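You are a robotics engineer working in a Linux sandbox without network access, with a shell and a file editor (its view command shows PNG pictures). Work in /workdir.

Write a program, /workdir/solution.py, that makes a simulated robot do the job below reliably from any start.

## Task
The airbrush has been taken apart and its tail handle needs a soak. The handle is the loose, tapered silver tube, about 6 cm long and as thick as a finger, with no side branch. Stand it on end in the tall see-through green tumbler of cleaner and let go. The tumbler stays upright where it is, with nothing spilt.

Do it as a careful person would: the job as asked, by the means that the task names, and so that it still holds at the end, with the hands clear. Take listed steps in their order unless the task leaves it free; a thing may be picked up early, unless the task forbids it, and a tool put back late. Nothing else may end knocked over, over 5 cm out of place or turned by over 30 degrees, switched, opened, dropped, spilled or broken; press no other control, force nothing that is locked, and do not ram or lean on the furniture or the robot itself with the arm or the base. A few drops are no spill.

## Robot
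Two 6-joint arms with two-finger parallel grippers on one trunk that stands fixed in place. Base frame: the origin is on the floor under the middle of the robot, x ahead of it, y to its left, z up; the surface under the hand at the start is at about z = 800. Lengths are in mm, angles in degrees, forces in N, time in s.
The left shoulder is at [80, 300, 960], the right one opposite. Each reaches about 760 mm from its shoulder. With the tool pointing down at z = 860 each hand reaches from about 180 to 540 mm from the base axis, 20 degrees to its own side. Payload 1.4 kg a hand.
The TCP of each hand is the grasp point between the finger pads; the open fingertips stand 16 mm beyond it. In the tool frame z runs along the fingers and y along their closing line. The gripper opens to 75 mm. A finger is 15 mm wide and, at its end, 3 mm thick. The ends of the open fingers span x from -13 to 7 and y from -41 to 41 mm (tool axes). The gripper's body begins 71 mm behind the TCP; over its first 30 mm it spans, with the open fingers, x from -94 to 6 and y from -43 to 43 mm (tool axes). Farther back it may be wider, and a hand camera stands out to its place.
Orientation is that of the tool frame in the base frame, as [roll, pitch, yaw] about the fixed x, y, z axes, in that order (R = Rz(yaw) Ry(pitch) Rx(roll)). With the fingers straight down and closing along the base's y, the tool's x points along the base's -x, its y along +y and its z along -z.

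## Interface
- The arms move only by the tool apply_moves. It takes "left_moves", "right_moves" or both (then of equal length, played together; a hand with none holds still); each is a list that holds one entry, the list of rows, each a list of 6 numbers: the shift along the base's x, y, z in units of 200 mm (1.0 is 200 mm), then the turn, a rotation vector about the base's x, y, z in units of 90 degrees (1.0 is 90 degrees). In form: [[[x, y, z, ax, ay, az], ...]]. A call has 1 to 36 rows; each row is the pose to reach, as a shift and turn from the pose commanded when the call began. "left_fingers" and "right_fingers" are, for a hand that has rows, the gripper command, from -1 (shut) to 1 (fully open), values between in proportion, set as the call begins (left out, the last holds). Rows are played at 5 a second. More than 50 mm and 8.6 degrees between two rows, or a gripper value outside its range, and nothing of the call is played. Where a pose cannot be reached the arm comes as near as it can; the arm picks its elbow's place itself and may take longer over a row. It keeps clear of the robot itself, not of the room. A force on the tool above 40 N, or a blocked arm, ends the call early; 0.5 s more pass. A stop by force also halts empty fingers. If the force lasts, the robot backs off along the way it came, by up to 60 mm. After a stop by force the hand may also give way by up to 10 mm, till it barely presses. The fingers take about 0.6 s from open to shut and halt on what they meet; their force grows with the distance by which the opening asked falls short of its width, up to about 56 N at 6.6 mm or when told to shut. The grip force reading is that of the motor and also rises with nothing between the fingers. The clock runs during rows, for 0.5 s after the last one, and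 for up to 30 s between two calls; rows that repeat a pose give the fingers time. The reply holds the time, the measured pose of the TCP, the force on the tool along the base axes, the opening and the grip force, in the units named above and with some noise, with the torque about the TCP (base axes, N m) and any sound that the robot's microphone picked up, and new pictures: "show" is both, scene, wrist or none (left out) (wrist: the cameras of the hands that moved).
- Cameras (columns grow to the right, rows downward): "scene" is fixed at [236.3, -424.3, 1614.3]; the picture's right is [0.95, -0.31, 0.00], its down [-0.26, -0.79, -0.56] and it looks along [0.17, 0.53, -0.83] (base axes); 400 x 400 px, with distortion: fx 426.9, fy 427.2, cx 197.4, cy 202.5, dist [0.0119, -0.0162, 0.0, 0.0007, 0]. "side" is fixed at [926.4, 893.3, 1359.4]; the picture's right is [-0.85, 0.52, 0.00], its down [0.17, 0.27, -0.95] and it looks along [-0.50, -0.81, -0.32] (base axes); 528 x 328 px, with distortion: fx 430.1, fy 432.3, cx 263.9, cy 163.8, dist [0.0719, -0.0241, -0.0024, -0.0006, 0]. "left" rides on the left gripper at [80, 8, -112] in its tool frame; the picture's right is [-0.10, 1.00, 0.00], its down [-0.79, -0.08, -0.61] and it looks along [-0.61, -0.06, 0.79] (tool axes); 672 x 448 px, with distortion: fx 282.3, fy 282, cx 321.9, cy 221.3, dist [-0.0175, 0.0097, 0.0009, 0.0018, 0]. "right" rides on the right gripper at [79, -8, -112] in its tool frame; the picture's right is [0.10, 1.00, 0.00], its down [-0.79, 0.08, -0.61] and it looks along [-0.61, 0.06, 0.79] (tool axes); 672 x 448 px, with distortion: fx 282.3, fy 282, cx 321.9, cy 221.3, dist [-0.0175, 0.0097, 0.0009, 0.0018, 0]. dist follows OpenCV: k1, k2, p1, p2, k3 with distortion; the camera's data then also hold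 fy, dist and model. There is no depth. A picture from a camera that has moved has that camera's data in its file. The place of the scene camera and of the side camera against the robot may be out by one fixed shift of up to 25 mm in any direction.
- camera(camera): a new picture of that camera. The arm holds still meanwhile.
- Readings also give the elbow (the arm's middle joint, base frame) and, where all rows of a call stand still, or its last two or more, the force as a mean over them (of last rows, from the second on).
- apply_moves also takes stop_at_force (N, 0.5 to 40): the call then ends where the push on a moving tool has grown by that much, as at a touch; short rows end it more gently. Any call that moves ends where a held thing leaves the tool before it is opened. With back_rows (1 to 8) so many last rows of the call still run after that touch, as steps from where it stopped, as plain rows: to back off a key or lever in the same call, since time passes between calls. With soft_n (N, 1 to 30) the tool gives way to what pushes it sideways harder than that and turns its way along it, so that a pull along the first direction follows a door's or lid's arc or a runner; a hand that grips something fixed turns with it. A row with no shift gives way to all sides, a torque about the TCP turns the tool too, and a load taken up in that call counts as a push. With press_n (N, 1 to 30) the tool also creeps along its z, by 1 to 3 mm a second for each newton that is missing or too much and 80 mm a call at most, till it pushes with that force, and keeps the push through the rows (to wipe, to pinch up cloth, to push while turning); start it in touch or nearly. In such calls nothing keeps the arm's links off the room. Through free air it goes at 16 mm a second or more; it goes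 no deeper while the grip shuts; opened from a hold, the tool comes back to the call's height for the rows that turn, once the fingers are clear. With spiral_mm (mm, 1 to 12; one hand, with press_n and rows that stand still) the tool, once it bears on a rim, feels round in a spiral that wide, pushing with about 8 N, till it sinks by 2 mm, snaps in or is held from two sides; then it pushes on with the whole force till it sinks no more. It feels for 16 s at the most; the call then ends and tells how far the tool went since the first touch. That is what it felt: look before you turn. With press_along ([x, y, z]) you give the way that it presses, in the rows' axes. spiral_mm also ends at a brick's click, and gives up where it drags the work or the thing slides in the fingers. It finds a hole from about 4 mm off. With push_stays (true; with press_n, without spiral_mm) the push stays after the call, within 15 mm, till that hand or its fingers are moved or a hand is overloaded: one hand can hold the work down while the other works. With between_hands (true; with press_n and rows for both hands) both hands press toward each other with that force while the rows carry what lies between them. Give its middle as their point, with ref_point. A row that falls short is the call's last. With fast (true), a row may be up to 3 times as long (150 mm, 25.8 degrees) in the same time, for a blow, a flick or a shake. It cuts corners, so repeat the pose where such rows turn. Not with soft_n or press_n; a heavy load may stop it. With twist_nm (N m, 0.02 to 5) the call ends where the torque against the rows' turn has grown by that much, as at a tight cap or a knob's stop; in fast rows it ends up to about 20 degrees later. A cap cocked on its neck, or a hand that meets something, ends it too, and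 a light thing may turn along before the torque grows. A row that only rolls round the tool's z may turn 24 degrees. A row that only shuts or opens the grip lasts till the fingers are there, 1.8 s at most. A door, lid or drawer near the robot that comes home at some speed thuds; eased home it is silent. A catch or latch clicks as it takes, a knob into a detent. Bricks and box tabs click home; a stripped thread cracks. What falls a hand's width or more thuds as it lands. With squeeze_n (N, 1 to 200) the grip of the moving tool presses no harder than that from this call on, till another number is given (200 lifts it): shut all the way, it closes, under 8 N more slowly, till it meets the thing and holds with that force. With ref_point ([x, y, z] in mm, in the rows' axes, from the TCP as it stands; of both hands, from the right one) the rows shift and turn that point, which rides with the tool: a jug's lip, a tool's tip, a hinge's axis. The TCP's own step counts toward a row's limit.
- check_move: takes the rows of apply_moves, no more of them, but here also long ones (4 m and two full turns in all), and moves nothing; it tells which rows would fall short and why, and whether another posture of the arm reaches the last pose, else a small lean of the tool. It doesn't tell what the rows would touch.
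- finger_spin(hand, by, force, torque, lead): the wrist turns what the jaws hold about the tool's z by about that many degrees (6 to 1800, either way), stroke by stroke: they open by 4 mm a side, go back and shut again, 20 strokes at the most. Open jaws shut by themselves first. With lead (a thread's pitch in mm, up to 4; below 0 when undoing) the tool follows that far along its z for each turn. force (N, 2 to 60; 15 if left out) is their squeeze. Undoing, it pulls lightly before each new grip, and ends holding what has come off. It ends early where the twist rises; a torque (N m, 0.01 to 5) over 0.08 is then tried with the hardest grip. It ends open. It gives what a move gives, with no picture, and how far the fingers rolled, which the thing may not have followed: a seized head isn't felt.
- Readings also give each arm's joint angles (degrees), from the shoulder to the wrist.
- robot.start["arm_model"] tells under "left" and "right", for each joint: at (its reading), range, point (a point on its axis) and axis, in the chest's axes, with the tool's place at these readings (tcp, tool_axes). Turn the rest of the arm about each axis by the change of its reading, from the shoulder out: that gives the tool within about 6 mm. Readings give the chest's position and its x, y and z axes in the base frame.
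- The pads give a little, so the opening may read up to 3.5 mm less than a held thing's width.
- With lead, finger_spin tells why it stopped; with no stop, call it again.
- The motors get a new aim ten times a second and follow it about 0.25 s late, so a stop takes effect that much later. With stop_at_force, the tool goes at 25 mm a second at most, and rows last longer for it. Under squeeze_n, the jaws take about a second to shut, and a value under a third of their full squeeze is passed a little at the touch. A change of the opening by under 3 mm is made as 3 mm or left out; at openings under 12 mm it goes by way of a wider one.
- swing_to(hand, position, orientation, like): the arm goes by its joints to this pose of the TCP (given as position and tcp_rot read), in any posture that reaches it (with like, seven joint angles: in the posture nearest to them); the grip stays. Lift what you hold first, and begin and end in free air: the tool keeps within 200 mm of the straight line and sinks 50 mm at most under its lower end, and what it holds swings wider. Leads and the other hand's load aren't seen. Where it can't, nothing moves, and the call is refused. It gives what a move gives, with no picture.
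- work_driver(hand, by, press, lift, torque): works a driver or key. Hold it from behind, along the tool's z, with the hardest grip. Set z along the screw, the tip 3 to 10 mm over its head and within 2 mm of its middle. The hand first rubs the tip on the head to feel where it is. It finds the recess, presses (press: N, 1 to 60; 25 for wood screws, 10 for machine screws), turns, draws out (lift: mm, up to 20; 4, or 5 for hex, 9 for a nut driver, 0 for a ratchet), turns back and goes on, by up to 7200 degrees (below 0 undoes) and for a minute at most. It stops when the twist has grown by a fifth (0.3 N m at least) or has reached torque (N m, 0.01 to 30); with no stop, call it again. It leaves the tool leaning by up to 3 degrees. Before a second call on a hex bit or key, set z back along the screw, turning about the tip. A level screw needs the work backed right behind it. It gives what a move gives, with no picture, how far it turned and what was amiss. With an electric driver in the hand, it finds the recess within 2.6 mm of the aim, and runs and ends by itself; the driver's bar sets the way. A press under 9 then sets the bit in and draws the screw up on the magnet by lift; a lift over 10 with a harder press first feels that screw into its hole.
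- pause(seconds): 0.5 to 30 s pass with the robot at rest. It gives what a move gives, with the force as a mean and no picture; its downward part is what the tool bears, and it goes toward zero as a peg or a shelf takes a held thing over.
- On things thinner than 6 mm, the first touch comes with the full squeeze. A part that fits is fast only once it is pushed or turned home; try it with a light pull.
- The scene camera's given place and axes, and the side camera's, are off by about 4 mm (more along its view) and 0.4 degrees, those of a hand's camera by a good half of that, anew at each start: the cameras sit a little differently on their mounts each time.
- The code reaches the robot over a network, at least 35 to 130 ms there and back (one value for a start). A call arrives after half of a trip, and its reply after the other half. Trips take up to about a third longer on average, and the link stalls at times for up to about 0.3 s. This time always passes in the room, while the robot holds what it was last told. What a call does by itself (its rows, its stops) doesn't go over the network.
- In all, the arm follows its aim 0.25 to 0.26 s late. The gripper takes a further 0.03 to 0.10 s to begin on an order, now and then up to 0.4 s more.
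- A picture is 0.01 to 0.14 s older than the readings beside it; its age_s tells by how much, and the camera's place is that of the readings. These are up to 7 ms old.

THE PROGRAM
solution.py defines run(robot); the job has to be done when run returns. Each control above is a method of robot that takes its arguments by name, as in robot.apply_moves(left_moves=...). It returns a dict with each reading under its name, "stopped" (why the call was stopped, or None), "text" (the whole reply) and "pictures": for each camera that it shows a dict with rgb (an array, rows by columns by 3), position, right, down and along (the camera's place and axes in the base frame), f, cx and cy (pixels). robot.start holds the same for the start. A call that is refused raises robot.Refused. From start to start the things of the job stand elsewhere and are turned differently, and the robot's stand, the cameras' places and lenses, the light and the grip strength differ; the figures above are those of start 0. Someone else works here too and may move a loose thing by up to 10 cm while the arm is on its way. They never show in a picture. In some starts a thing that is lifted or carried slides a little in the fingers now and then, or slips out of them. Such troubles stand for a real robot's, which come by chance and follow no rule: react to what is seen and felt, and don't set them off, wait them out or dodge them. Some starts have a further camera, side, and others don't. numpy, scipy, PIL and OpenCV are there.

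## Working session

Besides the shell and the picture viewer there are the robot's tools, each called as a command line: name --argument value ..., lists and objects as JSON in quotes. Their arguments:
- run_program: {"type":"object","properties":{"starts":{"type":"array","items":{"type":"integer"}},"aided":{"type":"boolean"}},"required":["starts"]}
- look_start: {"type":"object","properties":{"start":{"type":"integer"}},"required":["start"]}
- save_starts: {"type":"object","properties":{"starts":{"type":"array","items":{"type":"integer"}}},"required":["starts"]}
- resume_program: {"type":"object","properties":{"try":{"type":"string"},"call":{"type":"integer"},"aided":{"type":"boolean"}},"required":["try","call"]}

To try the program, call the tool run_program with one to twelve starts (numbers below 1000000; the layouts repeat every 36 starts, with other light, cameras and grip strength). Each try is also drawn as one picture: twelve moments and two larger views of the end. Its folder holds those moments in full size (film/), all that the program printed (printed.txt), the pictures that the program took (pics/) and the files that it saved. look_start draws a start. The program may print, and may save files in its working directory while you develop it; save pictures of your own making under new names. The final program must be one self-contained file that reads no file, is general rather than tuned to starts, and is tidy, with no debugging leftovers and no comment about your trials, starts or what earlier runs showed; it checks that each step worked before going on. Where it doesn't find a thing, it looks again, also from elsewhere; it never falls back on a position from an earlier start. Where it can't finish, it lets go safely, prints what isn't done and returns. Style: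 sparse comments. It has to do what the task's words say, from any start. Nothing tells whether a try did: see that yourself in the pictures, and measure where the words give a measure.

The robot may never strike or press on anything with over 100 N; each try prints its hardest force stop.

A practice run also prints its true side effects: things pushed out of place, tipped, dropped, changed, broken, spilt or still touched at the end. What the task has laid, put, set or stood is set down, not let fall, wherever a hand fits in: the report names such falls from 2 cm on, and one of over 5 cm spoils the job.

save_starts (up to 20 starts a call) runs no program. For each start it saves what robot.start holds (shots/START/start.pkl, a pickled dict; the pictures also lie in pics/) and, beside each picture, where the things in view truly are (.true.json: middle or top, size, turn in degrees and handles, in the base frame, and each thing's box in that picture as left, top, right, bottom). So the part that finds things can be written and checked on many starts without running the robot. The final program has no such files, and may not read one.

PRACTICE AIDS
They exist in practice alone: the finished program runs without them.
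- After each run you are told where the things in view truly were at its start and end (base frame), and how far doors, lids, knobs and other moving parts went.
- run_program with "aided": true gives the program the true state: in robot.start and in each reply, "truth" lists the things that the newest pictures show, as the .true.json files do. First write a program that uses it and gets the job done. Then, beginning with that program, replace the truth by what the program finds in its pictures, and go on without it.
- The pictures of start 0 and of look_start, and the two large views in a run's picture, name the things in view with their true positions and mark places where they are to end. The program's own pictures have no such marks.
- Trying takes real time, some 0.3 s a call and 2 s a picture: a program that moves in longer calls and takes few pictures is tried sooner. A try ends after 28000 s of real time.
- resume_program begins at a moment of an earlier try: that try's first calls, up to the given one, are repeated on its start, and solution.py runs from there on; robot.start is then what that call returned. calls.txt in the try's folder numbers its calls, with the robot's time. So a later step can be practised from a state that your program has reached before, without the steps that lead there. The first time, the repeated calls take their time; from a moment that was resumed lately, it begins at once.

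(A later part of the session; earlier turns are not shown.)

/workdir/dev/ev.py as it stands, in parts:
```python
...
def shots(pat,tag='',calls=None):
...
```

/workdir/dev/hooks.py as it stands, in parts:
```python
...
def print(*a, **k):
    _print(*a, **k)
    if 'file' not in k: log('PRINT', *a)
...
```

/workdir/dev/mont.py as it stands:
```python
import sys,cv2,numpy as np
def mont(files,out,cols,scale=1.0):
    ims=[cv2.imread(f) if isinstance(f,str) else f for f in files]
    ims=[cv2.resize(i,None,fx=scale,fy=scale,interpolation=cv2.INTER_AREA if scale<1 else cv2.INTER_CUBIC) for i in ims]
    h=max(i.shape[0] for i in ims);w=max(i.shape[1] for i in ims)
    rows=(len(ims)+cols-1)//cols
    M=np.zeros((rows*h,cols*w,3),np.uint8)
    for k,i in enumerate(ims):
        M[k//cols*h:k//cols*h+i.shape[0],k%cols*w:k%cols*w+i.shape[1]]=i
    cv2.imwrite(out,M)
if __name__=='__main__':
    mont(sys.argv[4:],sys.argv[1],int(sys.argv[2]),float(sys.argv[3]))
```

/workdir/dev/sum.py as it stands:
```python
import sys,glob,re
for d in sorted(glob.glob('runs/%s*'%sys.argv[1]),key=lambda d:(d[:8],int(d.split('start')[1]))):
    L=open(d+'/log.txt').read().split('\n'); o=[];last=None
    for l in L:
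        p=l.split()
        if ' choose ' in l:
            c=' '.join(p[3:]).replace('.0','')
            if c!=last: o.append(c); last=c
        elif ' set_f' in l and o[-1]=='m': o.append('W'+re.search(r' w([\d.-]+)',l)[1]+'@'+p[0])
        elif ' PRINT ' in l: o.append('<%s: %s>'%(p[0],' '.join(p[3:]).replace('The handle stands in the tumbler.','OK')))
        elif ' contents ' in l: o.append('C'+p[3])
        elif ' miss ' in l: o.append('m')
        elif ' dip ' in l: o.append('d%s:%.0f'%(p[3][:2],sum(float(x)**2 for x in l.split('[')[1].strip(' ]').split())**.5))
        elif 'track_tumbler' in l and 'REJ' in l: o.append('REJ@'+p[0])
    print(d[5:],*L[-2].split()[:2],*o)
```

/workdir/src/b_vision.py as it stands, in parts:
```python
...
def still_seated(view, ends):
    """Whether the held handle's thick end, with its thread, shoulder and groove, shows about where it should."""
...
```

run_program --starts '[36000,72037,108002,144003,180004,216005,252006,288007,324008,360009,396013,432017]'

```text
start 36000: the program ran to its end; ended at 95 s after 40 calls; force stops 0; side effects: none; picture: runs/023_start36000/film.png
truly, at the start (base frame, mm): airbrush handle middle [480.0, -106.0, 805.0], turned 0.0 degrees; rinse tumbler middle [511.0, 71.0, 846.0], turned 109.0 degrees; air valve middle [686.0, 169.0, 806.0], turned 51.0 degrees; needle case middle [734.0, 245.0, 808.0], turned 69.0 degrees; needle guide middle [729.0, 161.0, 803.0], turned -174.0 degrees; airbrush body middle [706.0, 103.0, 808.0], turned 101.0 degrees; needle spring middle [742.0, 153.0, 803.0], turned 8.0 degrees; airbrush trigger middle [758.0, 182.0, 807.0], turned -90.0 degrees; needle cap middle [754.0, 168.0, 803.0], turned -90.0 degrees; sculpting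 spatula middle [739.0, -127.0, 802.0], turned -84.0 degrees; nozzle head middle [753.0, 153.0, 804.0], turned -169.0 degrees; wooden clay tool middle [724.0, -99.0, 805.0], turned -94.0 degrees; steel pick middle [731.0, -117.0, 803.0], turned -85.0 degrees; pliers handle middle [754.0, -148.0, 806.0], turned to -0.0 degrees (shut 0.0, open 28.0); pliers middle [747.0, -163.0, 805.0], turned -73.0 degrees; blank toy head middle [680.0, -585.0, 914.0], turned -90.0 degrees
truly, at the end (base frame, mm): airbrush handle middle [514.0, 74.0, 834.0], turned 129.0 degrees; rinse tumbler middle [511.0, 71.0, 846.0], turned 109.0 degrees; blank toy head middle [680.0, -585.0, 914.0], turned -90.0 degrees; blank vinyl toy middle [680.0, -585.0, 855.0], turned -90.0 degrees; turntable plate middle [680.0, -585.0, 819.0], turned to 0.0 degrees (shut 0.0, open 360.0); painting turntable middle [680.0, -585.0, 807.0], turned -90.0 degrees
truly, parts that move: pliers handle turns from 0 (shut) to 28 (open) degrees: -0 at the start, -0 to -0 on the way, -0 at the end; turntable plate turns from 0 (shut) to 360 (open) degrees: 0 at the start, 0 to 0 on the way, 0 at the end
The handle stands in the tumbler.

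start 72037: the program ran to its end; ended at 112 s after 48 calls; force stops 0; side effects: none; picture: runs/023_start72037/film.png
truly, at the start (base frame, mm): airbrush handle middle [530.0, -56.0, 805.0], turned 0.0 degrees; rinse tumbler middle [480.0, 172.0, 846.0], turned 164.0 degrees; air valve middle [736.0, 219.0, 806.0], turned 51.0 degrees; top drawer middle [518.0, -400.0, 537.0], slid to 0.0 (shut 0.0, open 315.0); spring guide middle [756.0, 203.0, 805.0], turned 9.0 degrees; needle case middle [784.0, 295.0, 808.0], turned 69.0 degrees; airbrush body middle [756.0, 153.0, 808.0], turned 101.0 degrees; needle guide middle [779.0, 211.0, 803.0], turned -174.0 degrees; blank toy head middle [730.0, -535.0, 914.0], turned -90.0 degrees; blank vinyl toy middle [730.0, -535.0, 855.0], turned -90.0 degrees; turntable plate middle [730.0, -535.0, 819.0], turned to 0.0 degrees (shut 0.0, open 360.0); painting turntable middle [730.0, -535.0, 807.0], turned -90.0 degrees; needle spring middle [792.0, 203.0, 803.0], turned 8.0 degrees; airbrush trigger middle [808.0, 232.0, 807.0], turned -90.0 degrees; nozzle head middle [803.0, 203.0, 804.0], turned -169.0 degrees; small plastic cup middle [767.0, 98.0, 816.0], turned -90.0 degrees
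truly, at the end (base frame, mm): airbrush handle middle [484.0, 175.0, 834.0], turned 136.0 degrees; rinse tumbler middle [480.0, 172.0, 846.0], turned 164.0 degrees
truly, parts that move: top drawer slides from 0 (shut) to 315 (open) mm: 0 at the start, 0 to 0 on the way, 0 at the end; turntable plate turns from 0 (shut) to 360 (open) degrees: 0 at the start, 0 to 0 on the way, 0 at the end; pliers handle turns from 0 (shut) to 28 (open) degrees: -0 at the start, -0 to -0 on the way, -0 at the end
The handle stands in the tumbler.

start 108002: the program ran to its end; ended at 107 s after 47 calls; force stops 0; side effects: none; picture: runs/023_start108002/film.png
truly, at the start (base frame, mm): airbrush handle middle [580.0, -106.0, 805.0], turned 0.0 degrees; rinse tumbler middle [446.0, 0.0, 846.0], turned -85.0 degrees; top drawer middle [568.0, -450.0, 537.0], slid to 0.0 (shut 0.0, open 315.0); air valve middle [786.0, 169.0, 806.0], turned 51.0 degrees; needle case middle [834.0, 245.0, 808.0], turned 69.0 degrees
truly, at the end (base frame, mm): airbrush handle middle [454.0, 5.0, 835.0], turned 120.0 degrees; rinse tumbler middle [446.0, 0.0, 846.0], turned -85.0 degrees
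truly, parts that move: top drawer slides from 0 (shut) to 315 (open) mm: 0 at the start, 0 to 0 on the way, 0 at the end; pliers handle turns from 0 (shut) to 28 (open) degrees: -0 at the start, -0 to -0 on the way, -0 at the end
The handle stands in the tumbler.

start 144003: the program ran to its end; ended at 98 s after 41 calls; force stops 0; side effects: none; picture: runs/023_start144003/film.png
truly, at the start (base frame, mm): airbrush handle middle [530.0, -106.0, 805.0], turned 0.0 degrees; rinse tumbler middle [588.0, -54.0, 846.0], turned -89.0 degrees; air valve middle [736.0, 169.0, 806.0], turned 51.0 degrees; needle case middle [784.0, 245.0, 808.0], turned 69.0 degrees; chuck nut middle [764.0, 175.0, 804.0], turned 179.0 degrees; spring guide middle [756.0, 153.0, 805.0], turned 9.0 degrees; top drawer middle [518.0, -450.0, 537.0], slid to 0.0 (shut 0.0, open 315.0); needle guide middle [779.0, 161.0, 803.0], turned -174.0 degrees; airbrush body middle [756.0, 103.0, 808.0], turned 101.0 degrees; needle spring middle [792.0, 153.0, 803.0], turned 8.0 degrees; sculpting spatula middle [789.0, -127.0, 802.0], turned -84.0 degrees; wooden clay tool middle [774.0, -99.0, 805.0], turned -94.0 degrees; airbrush trigger middle [808.0, 182.0, 807.0], turned -90.0 degrees; steel pick middle [781.0, -117.0, 803.0], turned -85.0 degrees; blank toy head middle [730.0, -585.0, 914.0], turned -90.0 degrees; blank vinyl toy middle [730.0, -585.0, 855.0], turned -90.0 degrees
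truly, at the end (base frame, mm): airbrush handle middle [594.0, -49.0, 835.0], turned 126.0 degrees; rinse tumbler middle [588.0, -54.0, 846.0], turned -89.0 degrees
truly, parts that move: top drawer slides from 0 (shut) to 315 (open) mm: 0 at the start, 0 to 0 on the way, 0 at the end; pliers handle turns from 0 (shut) to 28 (open) degrees: -0 at the start, -0 to -0 on the way, -0 at the end; turntable plate turns from 0 (shut) to 360 (open) degrees: 0 at the start, 0 to 0 on the way, 0 at the end
The handle stands in the tumbler.

start 180004: the program ran to its end; ended at 100 s after 42 calls; force stops 0; side effects: none; picture: runs/023_start180004/film.png
truly, at the start (base frame, mm): airbrush handle middle [580.0, -106.0, 805.0], turned 0.0 degrees; rinse tumbler middle [478.0, 61.0, 846.0], turned 131.0 degrees; top drawer middle [568.0, -450.0, 537.0], slid to 0.0 (shut 0.0, open 315.0); air valve middle [786.0, 169.0, 806.0], turned 51.0 degrees; needle case middle [834.0, 245.0, 808.0], turned 69.0 degrees
truly, at the end (base frame, mm): airbrush handle middle [483.0, 66.0, 835.0], turned 140.0 degrees; rinse tumbler middle [478.0, 61.0, 846.0], turned 131.0 degrees
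truly, parts that move: top drawer slides from 0 (shut) to 315 (open) mm: 0 at the start, 0 to 0 on the way, 0 at the end; pliers handle turns from 0 (shut) to 28 (open) degrees: -0 at the start, -0 to -0 on the way, -0 at the end
The handle stands in the tumbler.

start 216005: the program ran to its end; ended at 97 s after 41 calls; force stops 0; side effects: none; picture: runs/023_start216005/film.png
truly, at the start (base frame, mm): airbrush handle middle [530.0, -56.0, 805.0], turned 0.0 degrees; rinse tumbler middle [435.0, -2.0, 846.0], turned 105.0 degrees; air valve middle [736.0, 219.0, 806.0], turned 51.0 degrees; spring guide middle [756.0, 203.0, 805.0], turned 9.0 degrees; top drawer middle [518.0, -400.0, 537.0], slid to 0.0 (shut 0.0, open 315.0); chuck nut middle [764.0, 225.0, 804.0], turned 179.0 degrees; airbrush body middle [756.0, 153.0, 808.0], turned 101.0 degrees; needle case middle [784.0, 295.0, 808.0], turned 69.0 degrees; needle guide middle [779.0, 211.0, 803.0], turned -174.0 degrees; blank toy head middle [730.0, -535.0, 914.0], turned -90.0 degrees; blank vinyl toy middle [730.0, -535.0, 855.0], turned -90.0 degrees; needle spring middle [792.0, 203.0, 803.0], turned 8.0 degrees; turntable plate middle [730.0, -535.0, 819.0], turned to 0.0 degrees (shut 0.0, open 360.0); painting turntable middle [730.0, -535.0, 807.0], turned -90.0 degrees; airbrush trigger middle [808.0, 232.0, 807.0], turned -90.0 degrees; nozzle head middle [803.0, 203.0, 804.0], turned -169.0 degrees
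truly, at the end (base frame, mm): airbrush handle middle [439.0, 3.0, 835.0], turned 115.0 degrees; rinse tumbler middle [435.0, -2.0, 846.0], turned 105.0 degrees; blank toy head middle [730.0, -535.0, 914.0], turned -90.0 degrees; blank vinyl toy middle [730.0, -535.0, 855.0], turned -90.0 degrees
truly, parts that move: top drawer slides from 0 (shut) to 315 (open) mm: 0 at the start, 0 to 0 on the way, 0 at the end; turntable plate turns from 0 (shut) to 360 (open) degrees: 0 at the start, 0 to 0 on the way, 0 at the end; pliers handle turns from 0 (shut) to 28 (open) degrees: -0 at the start, -0 to -0 on the way, -0 at the end
The handle stands in the tumbler.

start 252006: the program ran to its end; ended at 101 s after 44 calls; force stops 0; side effects: none; picture: runs/023_start252006/film.png
truly, at the start (base frame, mm): airbrush handle middle [530.0, -106.0, 805.0], turned 0.0 degrees; rinse tumbler middle [477.0, -25.0, 846.0], turned -36.0 degrees; air valve middle [736.0, 169.0, 806.0], turned 51.0 degrees; needle case middle [784.0, 245.0, 808.0], turned 69.0 degrees; top drawer middle [518.0, -450.0, 537.0], slid to 0.0 (shut 0.0, open 315.0); airbrush body middle [756.0, 103.0, 808.0], turned 101.0 degrees; needle guide middle [779.0, 161.0, 803.0], turned -174.0 degrees; needle spring middle [792.0, 153.0, 803.0], turned 8.0 degrees; airbrush trigger middle [808.0, 182.0, 807.0], turned -90.0 degrees; sculpting spatula middle [789.0, -127.0, 802.0], turned -84.0 degrees; wooden clay tool middle [774.0, -99.0, 805.0], turned -94.0 degrees; nozzle head middle [803.0, 153.0, 804.0], turned -169.0 degrees; steel pick middle [781.0, -117.0, 803.0], turned -85.0 degrees; blank toy head middle [730.0, -585.0, 914.0], turned -90.0 degrees; blank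 vinyl toy middle [730.0, -585.0, 855.0], turned -90.0 degrees; pliers handle middle [804.0, -148.0, 806.0], turned to -0.0 degrees (shut 0.0, open 28.0)
truly, at the end (base frame, mm): airbrush handle middle [485.0, -23.0, 835.0], turned 132.0 degrees; rinse tumbler middle [477.0, -25.0, 846.0], turned -36.0 degrees; blank toy head middle [730.0, -585.0, 914.0], turned -90.0 degrees
truly, parts that move: top drawer slides from 0 (shut) to 315 (open) mm: 0 at the start, 0 to 0 on the way, 0 at the end; pliers handle turns from 0 (shut) to 28 (open) degrees: -0 at the start, -0 to -0 on the way, -0 at the end; turntable plate turns from 0 (shut) to 360 (open) degrees: 0 at the start, 0 to 0 on the way, 0 at the end
The handle stands in the tumbler.

start 288007: the program ran to its end; ended at 204 s after 87 calls; force stops 0; side effects: none; picture: runs/023_start288007/film.png
truly, at the start (base frame, mm): airbrush handle middle [530.0, -106.0, 805.0], turned 0.0 degrees; rinse tumbler middle [551.0, 131.0, 846.0], turned 70.0 degrees; air valve middle [736.0, 169.0, 806.0], turned 51.0 degrees; top drawer middle [518.0, -450.0, 537.0], slid to 0.0 (shut 0.0, open 315.0); chuck nut middle [764.0, 175.0, 804.0], turned 179.0 degrees; spring guide middle [756.0, 153.0, 805.0], turned 9.0 degrees; needle case middle [784.0, 245.0, 808.0], turned 69.0 degrees; airbrush body middle [756.0, 103.0, 808.0], turned 101.0 degrees; needle guide middle [779.0, 161.0, 803.0], turned -174.0 degrees; needle spring middle [792.0, 153.0, 803.0], turned 8.0 degrees; sculpting spatula middle [789.0, -127.0, 802.0], turned -84.0 degrees; wooden clay tool middle [774.0, -99.0, 805.0], turned -94.0 degrees; steel pick middle [781.0, -117.0, 803.0], turned -85.0 degrees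; airbrush trigger middle [808.0, 182.0, 807.0], turned -90.0 degrees; needle cap middle [804.0, 168.0, 803.0], turned -90.0 degrees; blank toy head middle [730.0, -585.0, 914.0], turned -90.0 degrees
truly, at the end (base frame, mm): airbrush handle middle [554.0, 137.0, 835.0], turned 178.0 degrees; rinse tumbler middle [551.0, 131.0, 846.0], turned 70.0 degrees
truly, parts that move: top drawer slides from 0 (shut) to 315 (open) mm: 0 at the start, 0 to 0 on the way, 0 at the end; pliers handle turns from 0 (shut) to 28 (open) degrees: -0 at the start, -0 to -0 on the way, -0 at the end; turntable plate turns from 0 (shut) to 360 (open) degrees: 0 at the start, 0 to 0 on the way, 0 at the end
Setback: the handle has slid in the fingers.
The handle stands in the tumbler.

start 324008: the program ran to its end; ended at 97 s after 41 calls; force stops 0; side effects: none; picture: runs/023_start324008/film.png
truly, at the start (base frame, mm): airbrush handle middle [480.0, -56.0, 805.0], turned 0.0 degrees; rinse tumbler middle [443.0, 116.0, 846.0], turned 43.0 degrees; air valve middle [686.0, 219.0, 806.0], turned 51.0 degrees; needle case middle [734.0, 295.0, 808.0], turned 69.0 degrees; airbrush body middle [706.0, 153.0, 808.0], turned 101.0 degrees; needle guide middle [729.0, 211.0, 803.0], turned -174.0 degrees; needle spring middle [742.0, 203.0, 803.0], turned 8.0 degrees; blank toy head middle [680.0, -535.0, 914.0], turned -90.0 degrees; top drawer middle [468.0, -400.0, 537.0], slid to 0.0 (shut 0.0, open 315.0); blank vinyl toy middle [680.0, -535.0, 855.0], turned -90.0 degrees; turntable plate middle [680.0, -535.0, 819.0], turned to 0.0 degrees (shut 0.0, open 360.0); painting turntable middle [680.0, -535.0, 807.0], turned -90.0 degrees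; needle cap middle [754.0, 218.0, 803.0], turned -90.0 degrees; airbrush trigger middle [758.0, 232.0, 807.0], turned -90.0 degrees; nozzle head middle [753.0, 203.0, 804.0], turned -169.0 degrees; small plastic cup middle [717.0, 98.0, 816.0], turned -90.0 degrees
truly, at the end (base frame, mm): airbrush handle middle [447.0, 121.0, 835.0], turned 136.0 degrees; rinse tumbler middle [443.0, 116.0, 846.0], turned 43.0 degrees; blank toy head middle [680.0, -535.0, 914.0], turned -90.0 degrees; blank vinyl toy middle [680.0, -535.0, 855.0], turned -90.0 degrees; turntable plate middle [680.0, -535.0, 819.0], turned to 0.0 degrees (shut 0.0, open 360.0); painting turntable middle [680.0, -535.0, 807.0], turned -90.0 degrees; air valve middle [686.0, 219.0, 806.0], turned 51.0 degrees; needle case middle [734.0, 295.0, 808.0], turned 69.0 degrees
truly, parts that move: top drawer slides from 0 (shut) to 315 (open) mm: 0 at the start, 0 to 0 on the way, 0 at the end; turntable plate turns from 0 (shut) to 360 (open) degrees: 0 at the start, 0 to 0 on the way, 0 at the end; pliers handle turns from 0 (shut) to 28 (open) degrees: -0 at the start, -0 to -0 on the way, -0 at the end
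The handle stands in the tumbler.

start 360009: the program ran to its end; ended at 167 s after 77 calls; force stops 0; side effects: none; picture: runs/023_start360009/film.png
truly, at the start (base frame, mm): airbrush handle middle [530.0, -56.0, 805.0], turned 0.0 degrees; rinse tumbler middle [605.0, 170.0, 846.0], turned -152.0 degrees; air valve middle [736.0, 219.0, 806.0], turned 51.0 degrees; top drawer middle [518.0, -400.0, 537.0], slid to 0.0 (shut 0.0, open 315.0); spring guide middle [756.0, 203.0, 805.0], turned 9.0 degrees; needle case middle [784.0, 295.0, 808.0], turned 69.0 degrees; airbrush body middle [756.0, 153.0, 808.0], turned 101.0 degrees; needle guide middle [779.0, 211.0, 803.0], turned -174.0 degrees; blank toy head middle [730.0, -535.0, 914.0], turned -90.0 degrees; blank vinyl toy middle [730.0, -535.0, 855.0], turned -90.0 degrees; turntable plate middle [730.0, -535.0, 819.0], turned to 0.0 degrees (shut 0.0, open 360.0); needle spring middle [792.0, 203.0, 803.0], turned 8.0 degrees; needle cap middle [804.0, 218.0, 803.0], turned -90.0 degrees; airbrush trigger middle [808.0, 232.0, 807.0], turned -90.0 degrees; nozzle head middle [803.0, 203.0, 804.0], turned -169.0 degrees; small plastic cup middle [767.0, 98.0, 816.0], turned -90.0 degrees
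truly, at the end (base frame, mm): airbrush handle middle [610.0, 170.0, 835.0], turned 46.0 degrees; rinse tumbler middle [605.0, 170.0, 846.0], turned -152.0 degrees; blank toy head middle [730.0, -535.0, 914.0], turned -90.0 degrees; blank vinyl toy middle [730.0, -535.0, 855.0], turned -90.0 degrees
truly, parts that move: top drawer slides from 0 (shut) to 315 (open) mm: 0 at the start, 0 to 0 on the way, 0 at the end; turntable plate turns from 0 (shut) to 360 (open) degrees: 0 at the start, 0 to 0 on the way, 0 at the end; pliers handle turns from 0 (shut) to 28 (open) degrees: -0 at the start, -0 to -0 on the way, -0 at the end
The handle stands in the tumbler.

start 396013: the program ran to its end; ended at 101 s after 42 calls; force stops 0; side effects: none; picture: runs/023_start396013/film.png
truly, at the start (base frame, mm): airbrush handle middle [480.0, -6.0, 805.0], turned 0.0 degrees; rinse tumbler middle [478.0, 159.0, 846.0], turned 91.0 degrees; air valve middle [686.0, 269.0, 806.0], turned 51.0 degrees; airbrush body middle [706.0, 203.0, 808.0], turned 101.0 degrees; blank toy head middle [680.0, -485.0, 914.0], turned -90.0 degrees; blank vinyl toy middle [680.0, -485.0, 855.0], turned -90.0 degrees; turntable plate middle [680.0, -485.0, 819.0], turned to 0.0 degrees (shut 0.0, open 360.0); painting turntable middle [680.0, -485.0, 807.0], turned -90.0 degrees; small plastic cup middle [717.0, 148.0, 816.0], turned -90.0 degrees; big cleaning brush middle [689.0, 70.0, 804.0], turned -4.0 degrees; paper towel middle [725.0, 169.0, 803.0], its own corners [[600.0, 306.0, 800.0], [597.0, 52.0, 800.0], [849.0, 23.0, 800.0], [844.0, 290.0, 833.0]], 100% lying open; nozzle head middle [753.0, 253.0, 804.0], turned -169.0 degrees; small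 cleaning brush middle [674.0, 83.0, 803.0], turned -51.0 degrees; airbrush needle middle [770.0, 219.0, 801.0], turned 4.0 degrees; blue paintbrush middle [739.0, 64.0, 803.0], turned -58.0 degrees; pliers middle [747.0, -63.0, 805.0], turned -73.0 degrees
truly, at the end (base frame, mm): airbrush handle middle [483.0, 164.0, 835.0], turned 141.0 degrees; rinse tumbler middle [478.0, 159.0, 846.0], turned 91.0 degrees; blank toy head middle [680.0, -485.0, 914.0], turned -90.0 degrees; blank vinyl toy middle [680.0, -485.0, 855.0], turned -90.0 degrees; turntable plate middle [680.0, -485.0, 819.0], turned to 0.0 degrees (shut 0.0, open 360.0); painting turntable middle [680.0, -485.0, 807.0], turned -90.0 degrees; air valve middle [686.0, 269.0, 806.0], turned 51.0 degrees; airbrush body middle [706.0, 203.0, 808.0], turned 101.0 degrees
truly, parts that move: turntable plate turns from 0 (shut) to 360 (open) degrees: 0 at the start, 0 to 0 on the way, 0 at the end; pliers handle turns from 0 (shut) to 28 (open) degrees: -0 at the start, -0 to -0 on the way, -0 at the end
The handle stands in the tumbler.

start 432017: the program ran to its end; ended at 101 s after 42 calls; force stops 0; side effects: none; picture: runs/023_start432017/film.png
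truly, at the start (base frame, mm): airbrush handle middle [530.0, -56.0, 805.0], turned 0.0 degrees; rinse tumbler middle [481.0, 168.0, 846.0], turned 98.0 degrees; air valve middle [736.0, 219.0, 806.0], turned 51.0 degrees; top drawer middle [518.0, -400.0, 537.0], slid to 0.0 (shut 0.0, open 315.0); needle case middle [784.0, 295.0, 808.0], turned 69.0 degrees; airbrush body middle [756.0, 153.0, 808.0], turned 101.0 degrees; needle guide middle [779.0, 211.0, 803.0], turned -174.0 degrees; blank toy head middle [730.0, -535.0, 914.0], turned -90.0 degrees; blank vinyl toy middle [730.0, -535.0, 855.0], turned -90.0 degrees; turntable plate middle [730.0, -535.0, 819.0], turned to 0.0 degrees (shut 0.0, open 360.0); painting turntable middle [730.0, -535.0, 807.0], turned -90.0 degrees; needle spring middle [792.0, 203.0, 803.0], turned 8.0 degrees; airbrush trigger middle [808.0, 232.0, 807.0], turned -90.0 degrees; nozzle head middle [803.0, 203.0, 804.0], turned -169.0 degrees; small plastic cup middle [767.0, 98.0, 816.0], turned -90.0 degrees; paper towel middle [775.0, 119.0, 803.0], its own corners [[650.0, 256.0, 800.0], [647.0, 2.0, 800.0], [899.0, -27.0, 800.0], [894.0, 240.0, 833.0]], 100% lying open
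truly, at the end (base frame, mm): airbrush handle middle [485.0, 172.0, 835.0], turned 147.0 degrees; rinse tumbler middle [481.0, 168.0, 846.0], turned 98.0 degrees
truly, parts that move: top drawer slides from 0 (shut) to 315 (open) mm: 0 at the start, 0 to 0 on the way, 0 at the end; turntable plate turns from 0 (shut) to 360 (open) degrees: 0 at the start, 0 to 0 on the way, 0 at the end; pliers handle turns from 0 (shut) to 28 (open) degrees: -0 at the start, -0 to -0 on the way, -0 at the end
The handle stands in the tumbler.
```

```bash
cd /workdir && python3 dev/sum.py 023; grep -h still_seated runs/023_*/log.txt | awk '{print $4,$5,$6,$7}' | tr '\n' ';'; echo; sed -n 1,200p runs/023_start288007/log.txt | grep -n "still_seated\|set_fingers\|check_hold\|PRINT" | cut -c1-170; cat dev/show.py
```

```text
023_start36000 40 95.2 right [13 0 28 0] m W8.5@17 d75:9 d75:4 d30:3 d6:3 dNo:1 C0.09 <40: OK>
023_start72037 48 111.5 right [13 0 28 0] m W8.3@21 d75:5 d75:8 d75:3 d30:3 d6:3 dNo:2 C0.11 <48: OK>
023_start108002 47 106.6 right [13 0 28 0] m W8.1@21 d75:10 d75:9 d75:4 d30:3 d6:4 dNo:2 C0.06 <47: OK>
023_start144003 41 98.3 right [13 0 28 0] m W8.2@17 d75:8 d75:2 d30:3 d6:2 dNo:2 C0.06 <41: OK>
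023_start180004 42 100.2 right [13 0 28 0] m W8.2@19 d75:2 d75:3 d30:3 d6:2 dNo:1 C0.07 <42: OK>
023_start216005 41 97.4 right [13 0 28 0] m W8.1@17 d75:10 d75:9 d75:4 d30:4 d6:2 dNo:2 C0.08 <41: OK>
023_start252006 44 100.6 right [13 0 28 0] m W8.4@18 d75:8 d75:9 d75:4 d30:6 d30:3 d6:2 dNo:2 C0.08 <44: OK>
023_start288007 87 204.0 right [13 0 28 0] m W8.1@16 d75:12 d75:9 <28: Setback: the handle has slid in the fingers.> C0.01 m W8.1@60 d75:11 d75:9 d75:1 d30:4 d6:1 dNo:2 C0.08 <87: OK>
023_start324008 41 97.2 right [13 0 28 0] m W8.2@17 d75:9 d75:8 d75:4 d30:4 d6:3 dNo:3 C0.09 <41: OK>
023_start360009 77 167.0 right [ 34 180 -20 0] m W9.7@23 left [13 0 28 0] m W8.5@55 d75:1 d75:2 d30:2 d6:2 dNo:1 C0.06 <77: OK>
023_start396013 42 100.7 right [13 0 28 0] m W8.1@18 d75:8 d75:4 d30:3 d6:2 dNo:2 C0.11 <42: OK>
023_start432017 42 101.4 right [13 0 28 0] m W8.6@17 d75:7 d75:5 d30:3 d6:3 dNo:3 C0.10 <42: OK>
[1.2, 1.06, 1.06] True;[0.8, 1.34, 1.34] True;[0.8, 1.01, 1.01] True;[0.4, 1.14, 1.14] True;[0.4, 1.25, 1.25] True;[1.2, 1.17, 1.17] True;[1.2, 1.28, 1.28] True;[0.8, 1.39, 1.39] True;[0.8, 1.26, 1.26] True;[1.2, 1.26, 1.26] True;[1.2, 1.3, 1.3] True;[1.2, 1.38, 1.38] True;[1.2, 1.3, 1.3] True;[2.0, 1.2, 1.2] True;[2.0, 1.43, 1.43] True;[2.0, 1.46, 1.46] True;[2.0, 1.31, 1.31] True;[2.0, 1.44, 1.44] True;[1.6, 1.17, 1.17] True;[1.6, 1.33, 1.33] True;[1.6, 1.42, 1.42] True;[1.2, 1.28, 1.28] True;[1.2, 1.3, 1.3] True;[0.4, 1.1, 1.1] True;[0.0, 1.25, 1.25] True;[0.0, 1.16, 1.16] True;[-4.8, 0.92, 0.92] True;[-4.8, 1.02, 0.9] False;[0.8, 1.06, 1.06] True;[0.8, 1.3, 1.3] True;[0.4, 1.1, 1.1] True;[0.8, 0.93, 0.93] True;[-4.0, 0.97, 0.91] True;[0.8, 1.21, 1.21] True;[0.8, 1.34, 1.34] True;[0.8, 1.23, 1.23] True;[0.8, 1.1, 1.1] True;[0.8, 1.13, 1.13] True;[0.0, 1.16, 1.16] True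;[0.0, 1.18, 1.18] True;[-0.4, 1.26, 1.26] True;[0.0, 1.04, 1.04] True;[0.0, 1.03, 1.03] True;[-0.4, 1.22, 1.22] True;[-0.4, 1.45, 1.45] True;[-0.4, 1.45, 1.45] True;[1.6, 1.05, 1.05] True;[2.0, 1.31, 1.31] True;[2.0, 1.2, 1.2] True;[2.0, 0.96, 0.96] True;[-0.4, 1.18, 1.18] True;[-0.4, 1.35, 1.35] True;[-0.4, 1.29, 1.29] True;[-0.4, 1.07, 1.07] True;[-0.4, 1.28, 1.28] True;[-0.4, 1.42, 1.42] True;[-0.4, 1.17, 1.17] True;[-0.4, 0.97, 0.97] True;[-0.4, 0.96, 0.96] True;
28: 16  41.5   r set_fingers [ 531.7 -122.1  819.2] w8.1 F4  
30: 18  44.6   r check_hold/look [ 530.0 -122.9  865.3] w8.1 F3  
31: 18  44.6 still_seated [0.4, 1.1, 1.1] True
34: 21  53.9   r sight_tumbler/check_hold/look [486.0   6.2 993.9] w8.1 F8  
35: 21  53.9 still_seated [0.0, 1.25, 1.25] True
38: 23  58.8   r lower/check_hold/look [535.4  62.5 987.3] w8.1 F6  
39: 23  58.8 still_seated [0.0, 1.16, 1.16] True
43: 25  64.1   r lower/check_hold/look [544.1 144.4 997.2] w8.1 F10  
44: 25  64.1 still_seated [-4.8, 0.92, 0.92] True
49: 28  69.4   r lower/check_hold/look [ 539.4  146.1 1000.0] w8.1 F5  
50: 28  69.4 still_seated [-4.8, 1.02, 0.9] False
51: 28  69.4 PRINT Setback: the handle has slid in the fingers.
61: 38  89.5   r free_hand/let_go/set_fingers [ 531.8 -121.6  818.7] w13.2 F4  
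62: 39  90.6   r free_hand/let_go/set_fingers [ 527.1 -121.8  819.0] w25.1 F5  
99: 60 144.5   r set_fingers [ 533.0 -120.3  818.8] w8.1 F4  
101: 62 147.6   r check_hold/look [ 531.7 -120.8  865.5] w8.1 F3  
102: 62 147.6 still_seated [0.8, 1.06, 1.06] True
105: 65 156.9   r sight_tumbler/check_hold/look [488.5   7.3 996.1] w8.1 F8  
106: 65 156.9 still_seated [0.8, 1.3, 1.3] True
109: 67 162.2   r lower/check_hold/look [535.5  62.7 989.2] w7.9 F2  
110: 67 162.2 still_seated [0.4, 1.1, 1.1] True
114: 69 167.5   r lower/check_hold/look [541.8 143.1 996.9] w7.9 F9  
115: 69 167.5 still_seated [0.8, 0.93, 0.93] True
120: 72 172.3   r lower/check_hold/look [ 538.7  148.2 1005.7] w7.9 F3  
121: 72 172.3 still_seated [-4.0, 0.97, 0.91] True
126: 75 178.4   r lower/check_hold/look [538.5 148.4 963.1] w7.9 F3  
130: 77 181.9   r lower/check_hold/look [540.9 146.0 934.9] w7.9 F9  
136: 81 189.3   r lower/check_hold/look [541.9 145.2 916.5] w7.9 F3  
139: 82 191.7   r set_fingers [543.0 146.1 917.7] w12.1 F10  
147: 87 204.0 PRINT The handle stands in the tumbler.
# show.py cols scale x0,y0,x1,y1 run:calls|tag ...
from ev import *
x0,y0,x1,y1=map(int,sys.argv[3].split(',')); ims=[]
for a in sys.argv[4:]:
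    r,c=a.split(':')
    for x in (shots('runs/'+r,'',[int(i) for i in c.split(',')]) if c[:1].isdigit() else shots('runs/'+r,c)):
        ims.append(label(x['bgr'][y0:y1,x0:x1],'%d/%d'%(x['start'],x['call'])))
mont(ims,'view/a.png',int(sys.argv[1]),float(sys.argv[2]))
```

```bash
cd /workdir && PYTHONPATH=dev:src python3 dev/show.py 3 3 250,110,390,270 023_start288007:21,23,25,28,69,72
```

```text
Traceback (most recent call last):
  File "/workdir/dev/show.py", line 2, in <module>
    from ev import *
  File "/workdir/dev/ev.py", line 3, in <module>
    from b_vision import *
  File "/workdir/src/b_vision.py", line 1, in <module>
    from a_geom import *  # STRIP
    ^^^^^^^^^^^^^^^^^^^^
  File "/workdir/src/a_geom.py", line 9, in <module>
    import cv2
ModuleNotFoundError: No module named 'cv2'
```

View /workdir/view/a.png

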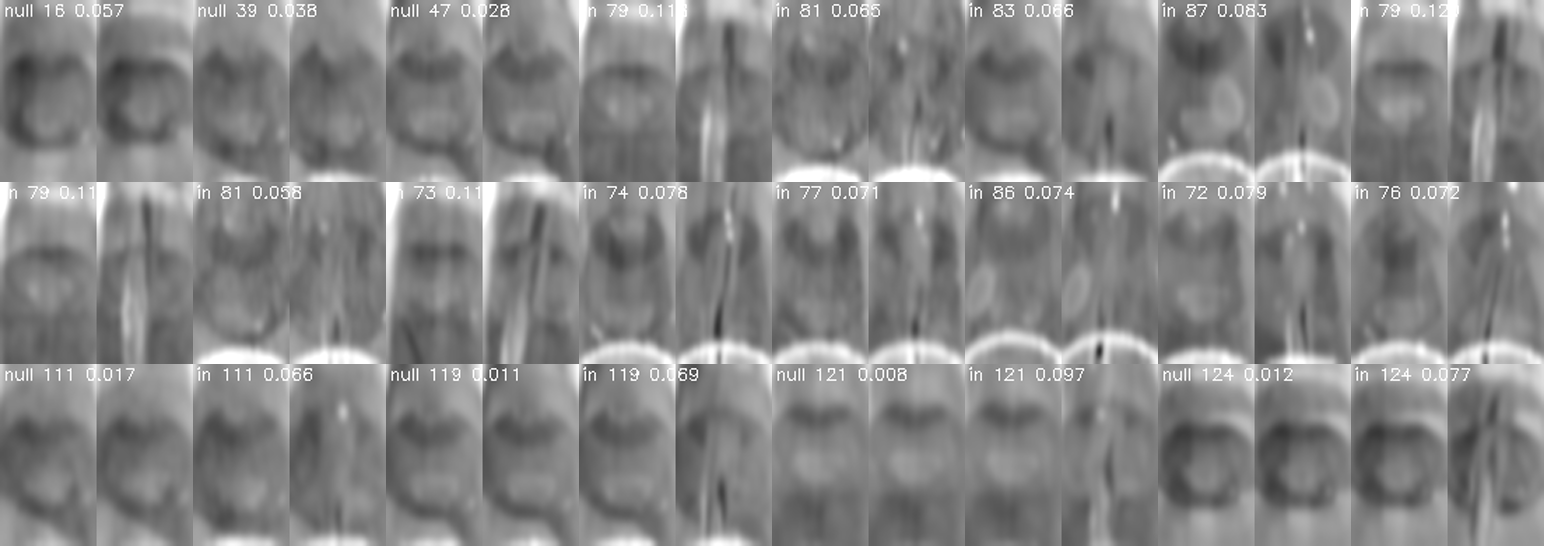

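```bash
cd /workdir && python3 dev/show.py 3 3 250,110,390,270 023_start288007:21,23,25,28,69,72 && cat dev/ev.py
```

```text
import sys,pickle,glob,json,time,os
sys.path[:0]=['dev','src']
from b_vision import *
from mont import mont
np.set_printoptions(precision=1,suppress=True,linewidth=200,floatmode='fixed',sign=' ')
def pose(d,side): return np.array(d[side+'_position']),Rotation.from_euler('xyz',d[side+'_tcp_rot'],degrees=True).as_matrix()
def startview(d,side):
    p,R=pose(d,side);c=d['pictures'][side]
    m=(R.T@(c['position']-p),R.T@np.column_stack([c['right'],c['down'],c['along']]))
    return View(c,p,R,m,75)
_m={}
def mount(s,side):
    if (s,side) not in _m:
        v=startview(pickle.load(open(f'shots/{s}/start.pkl','rb')),side); _m[s,side]=(locate_camera(v,75),v.camera_in_tool)
    return _m[s,side]
def draw(rgb,sc=4,pad=12,size=None):
    px,n,res,f,cuts=snap.debug; ok=np.isfinite(px).all(1); 
    x0,y0=np.maximum(px[ok].min(0)-pad,0).astype(int); x1,y1=np.minimum(px[ok].max(0)+pad,rgb.shape[1::-1]).astype(int)
    if size: sc=size/max(x1-x0,y1-y0)
    im=cv2.resize(rgb[y0:y1,x0:x1,::-1],None,fx=sc,fy=sc,interpolation=cv2.INTER_CUBIC)
    for p,w in zip(px[ok],f[ok]): cv2.circle(im,tuple(np.rint((p-[x0,y0]+.5)*sc-.5).astype(int).tolist()),1,(0,255,0) if w>.4 else (0,0,255),-1)
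    return im
def shots(pat,tag='',calls=None):
    for f in sorted(glob.glob(pat+'/shots.pkl')):
        s=int(f.split('start')[1].split('/')[0])
        pics=sorted((p for p in glob.glob(os.path.dirname(f)+'/pics/*.png') if not os.path.basename(p).startswith('000')),key=lambda p:int(os.path.basename(p).split('_')[0]))
        for x,p in zip(pickle.load(open(f,'rb')),pics):
            if tag not in x['tag'] or (calls and x['call'] not in calls): continue
            if 'rgb' not in x['pic']: x['pic']['rgb']=cv2.imread(p)[...,::-1]
            x['bgr']=np.ascontiguousarray(x['pic']['rgb'][...,::-1]); x['file']=p
            x['start']=s; x['T']={t['name']:np.array(t['centre']) for t in x.get('truth') or []}
            x['view']=View(x['pic'],x['position'],x['axes'],x.get('mount') or mount(s,x['side']),x['opening'],x.get('load')); yield x
def label(im,t):
    im=im.copy(); cv2.putText(im,str(t),(2,11),0,.4,(255,255,255),1); return im
```

View /workdir/view/a.png

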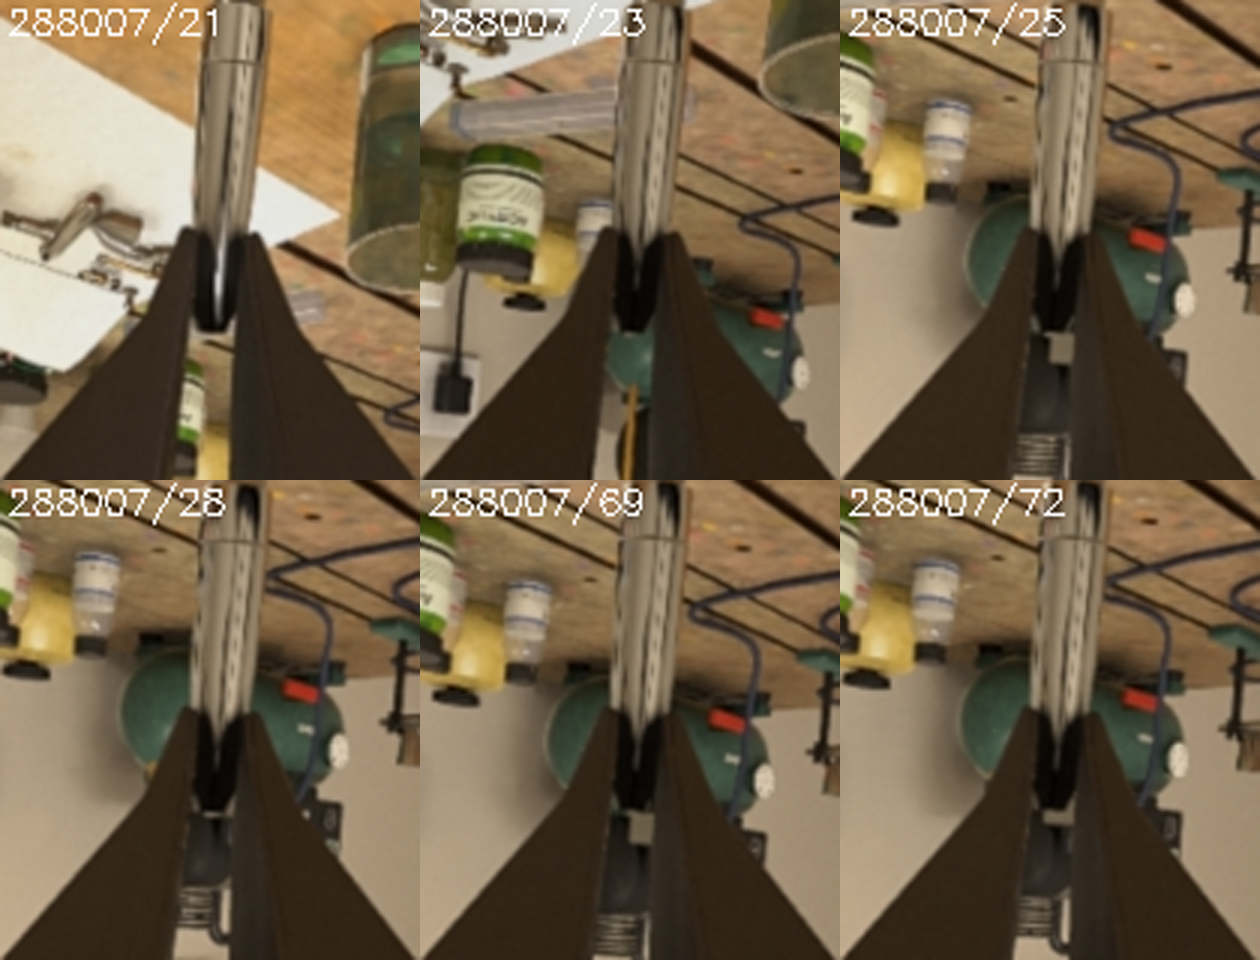

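```bash
cd /workdir && python3 dev/show.py 6 3 285,60,365,160 023_start288007:21,23,25,28,69,72 && cat > dev/t10.py <<'EOF'
from ev import *
import collections
rows=[]
for pat in ['runs/01[4-9]*','runs/02*']:
    for x in shots(pat,'check_hold'):
        if x.get('load') is None or x['opening']<3 or x['opening']>9.2: continue
        ok=still_seated(x['view'],x['load']); d=still_seated.debug
        rows.append((x['file'].split('/')[1],x['call'],x['tag'],round(x['position'][2]),ok,*np.round(d,2)))
print(len(rows))
for r in rows:
    if abs(r[5])>2.5 or r[7]<0.85: print(*r)
EOF
python3 dev/t10.py
```

```text
267
016_start79 34 insert/lower/check_hold/look 997 True -3.2 0.97 0.97
016_start79 47 insert/lower/check_hold/look 958 True -6.0 0.99 0.93
016_start79 53 insert/lower/check_hold/look 928 True -7.2 0.79 0.79
016_start79 59 insert/lower/check_hold/look 930 True -7.2 0.8 0.78
016_start79 61 insert/lower/check_hold/look 914 True -8.8 0.73 0.7
016_start81 91 insert/lower/check_hold/look 913 True 0.0 0.79 0.79
016_start81 95 insert/lower/check_hold/look 892 True 1.6 0.84 0.84
016_start83 31 insert/lower/check_hold/look 932 True -2.8 0.88 0.88
016_start83 33 insert/lower/check_hold/look 907 False -15.6 0.66 0.58
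016_start83 35 insert/lower/check_hold/look 888 True 8.0 0.76 0.72
016_start87 32 insert/lower/check_hold/look 940 False -6.4 1.07 0.91
016_start87 34 insert/lower/check_hold/look 915 False -5.6 0.91 0.71
016_start87 37 insert/lower/check_hold/look 896 True -12.8 0.81 0.79
017_start79 37 lower/check_hold/look 960 True -3.6 1.01 1.01
017_start79 43 lower/check_hold/look 939 True -3.6 0.8 0.77
017_start79 49 lower/check_hold/look 919 True -3.6 0.83 0.81
017_start79 55 lower/check_hold/look 914 True -8.8 0.74 0.65
018_start79 37 lower/check_hold/look 938 True -4.0 0.77 0.69
018_start79 43 lower/check_hold/look 918 False -4.8 0.77 0.65
018_start81 74 lower/check_hold/look 912 True -15.6 0.74 0.7
019_start73 63 new/lower/check_hold/look 975 True 0.8 0.83 0.83
019_start73 65 new/lower/check_hold/look 932 False -5.2 1.06 0.88
019_start73 69 new/lower/check_hold/look 907 False -4.0 0.72 0.62
019_start73 73 new/lower/check_hold/look 891 False -8.8 0.65 0.54
019_start74 108 lower/new/check_hold/look 910 False -14.0 0.93 0.68
019_start74 111 lower/new/check_hold/look 890 False -6.0 0.79 0.67
019_start77 29 lower/new/check_hold/look 926 True -2.0 0.8 0.8
019_start77 31 lower/new/check_hold/look 899 False -16.0 0.61 0.5
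019_start77 33 lower/new/check_hold/look 882 False -4.8 0.73 0.62
019_start86 97 lower/new/check_hold/look 934 True -2.4 0.84 0.84
019_start86 100 lower/new/check_hold/look 928 False -5.2 0.85 0.69
019_start86 102 lower/new/check_hold/look 908 False -24.0 0.69 0.58
019_start86 105 lower/new/check_hold/look 888 False -5.2 0.67 0.62
020_start72 191 lower/check_hold/look 932 False -7.2 1.0 0.86
020_start72 194 lower/check_hold/look 911 True -13.2 0.81 0.79
020_start72 196 lower/check_hold/look 893 True 3.6 0.77 0.77
020_start76 88 lower/check_hold/look 946 True -8.8 0.98 0.94
020_start76 91 lower/check_hold/look 919 False -14.4 0.93 0.62
020_start76 94 lower/check_hold/look 900 True 2.8 0.75 0.75
021_start111 68 lower/check_hold/look 917 False -16.0 0.63 0.48
021_start111 71 lower/check_hold/look 898 False 3.2 0.51 0.51
021_start119 69 lower/check_hold/look 906 True -4.0 0.66 0.65
021_start119 72 lower/check_hold/look 889 True 3.2 0.69 0.69
021_start121 72 lower/check_hold/look 933 False -7.2 1.03 0.81
021_start121 75 lower/check_hold/look 938 False -7.6 1.04 0.83
021_start121 78 lower/check_hold/look 916 True -13.2 0.88 0.8
021_start121 81 lower/check_hold/look 898 True 4.0 0.8 0.8
021_start124 67 lower/check_hold/look 934 False -6.0 0.9 0.79
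021_start124 69 lower/check_hold/look 913 True -14.0 0.73 0.67
021_start124 72 lower/check_hold/look 894 False -8.0 0.68 0.64
022_start117 53 check_hold/look 866 True -4.4 0.84 0.84
022_start117 61 lower/check_hold/look 937 True -14.8 0.78 0.77
022_start117 64 lower/check_hold/look 910 False -17.6 0.52 0.45
022_start117 66 lower/check_hold/look 895 True 2.4 0.68 0.68
022_start72 92 lower/check_hold/look 924 False -16.0 0.75 0.63
022_start72 94 lower/check_hold/look 909 False -8.4 0.76 0.61
023_start108002 35 lower/check_hold/look 935 True -3.2 1.01 1.01
023_start108002 38 lower/check_hold/look 907 False -17.2 0.9 0.66
023_start108002 41 lower/check_hold/look 890 False -12.4 0.72 0.63
023_start144003 29 lower/check_hold/look 939 True -6.4 0.83 0.82
023_start144003 32 lower/check_hold/look 917 False -15.2 0.62 0.57
023_start144003 35 lower/check_hold/look 900 False 2.8 0.58 0.58
023_start180004 30 lower/check_hold/look 944 True -4.0 1.02 0.96
023_start180004 33 lower/check_hold/look 918 False -15.2 0.89 0.64
023_start180004 36 lower/check_hold/look 900 True -8.4 0.66 0.65
023_start216005 29 lower/check_hold/look 929 True -12.4 0.94 0.9
023_start216005 32 lower/check_hold/look 899 True -17.2 0.71 0.67
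023_start216005 35 lower/check_hold/look 883 True -3.2 0.85 0.85
023_start252006 30 lower/check_hold/look 930 False -12.0 0.98 0.86
023_start252006 32 lower/check_hold/look 925 True -13.2 0.96 0.89
023_start252006 34 lower/check_hold/look 904 False -15.2 0.88 0.78
023_start252006 38 lower/check_hold/look 886 True -13.2 0.75 0.66
023_start288007 25 lower/check_hold/look 997 True -4.8 0.92 0.92
023_start288007 28 lower/check_hold/look 1000 False -4.8 1.02 0.9
023_start288007 72 lower/check_hold/look 1006 True -4.0 0.97 0.91
023_start288007 75 lower/check_hold/look 963 True -3.6 0.98 0.98
023_start288007 77 lower/check_hold/look 935 False -4.4 0.74 0.63
023_start288007 81 lower/check_hold/look 916 False -8.4 0.74 0.6
023_start324008 31 lower/check_hold/look 936 False -4.4 1.1 0.97
023_start324008 33 lower/check_hold/look 912 False -13.2 1.03 0.72
023_start324008 35 lower/check_hold/look 893 False -14.0 0.87 0.74
023_start36000 28 lower/check_hold/look 931 True -6.4 0.97 0.88
023_start36000 31 lower/check_hold/look 911 True 0.0 0.68 0.68
023_start36000 34 lower/check_hold/look 891 True 2.4 0.73 0.73
023_start360009 66 lower/check_hold/look 937 True -15.2 0.95 0.9
023_start360009 68 lower/check_hold/look 913 True -23.6 0.79 0.69
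023_start360009 71 lower/check_hold/look 893 True 1.6 0.79 0.79
023_start396013 28 lower/check_hold/look 939 False -7.2 1.03 0.79
023_start396013 33 lower/check_hold/look 917 True -13.2 0.87 0.81
023_start396013 36 lower/check_hold/look 897 True 4.4 0.78 0.78
023_start432017 30 lower/check_hold/look 945 False -6.4 1.02 0.8
023_start432017 32 lower/check_hold/look 924 True -12.4 0.75 0.75
023_start432017 36 lower/check_hold/look 904 False -5.6 0.81 0.69
023_start72037 37 lower/check_hold/look 934 True -4.8 1.06 1.02
023_start72037 39 lower/check_hold/look 911 True -14.4 0.83 0.78
023_start72037 42 lower/check_hold/look 891 False -10.0 0.81 0.67
```

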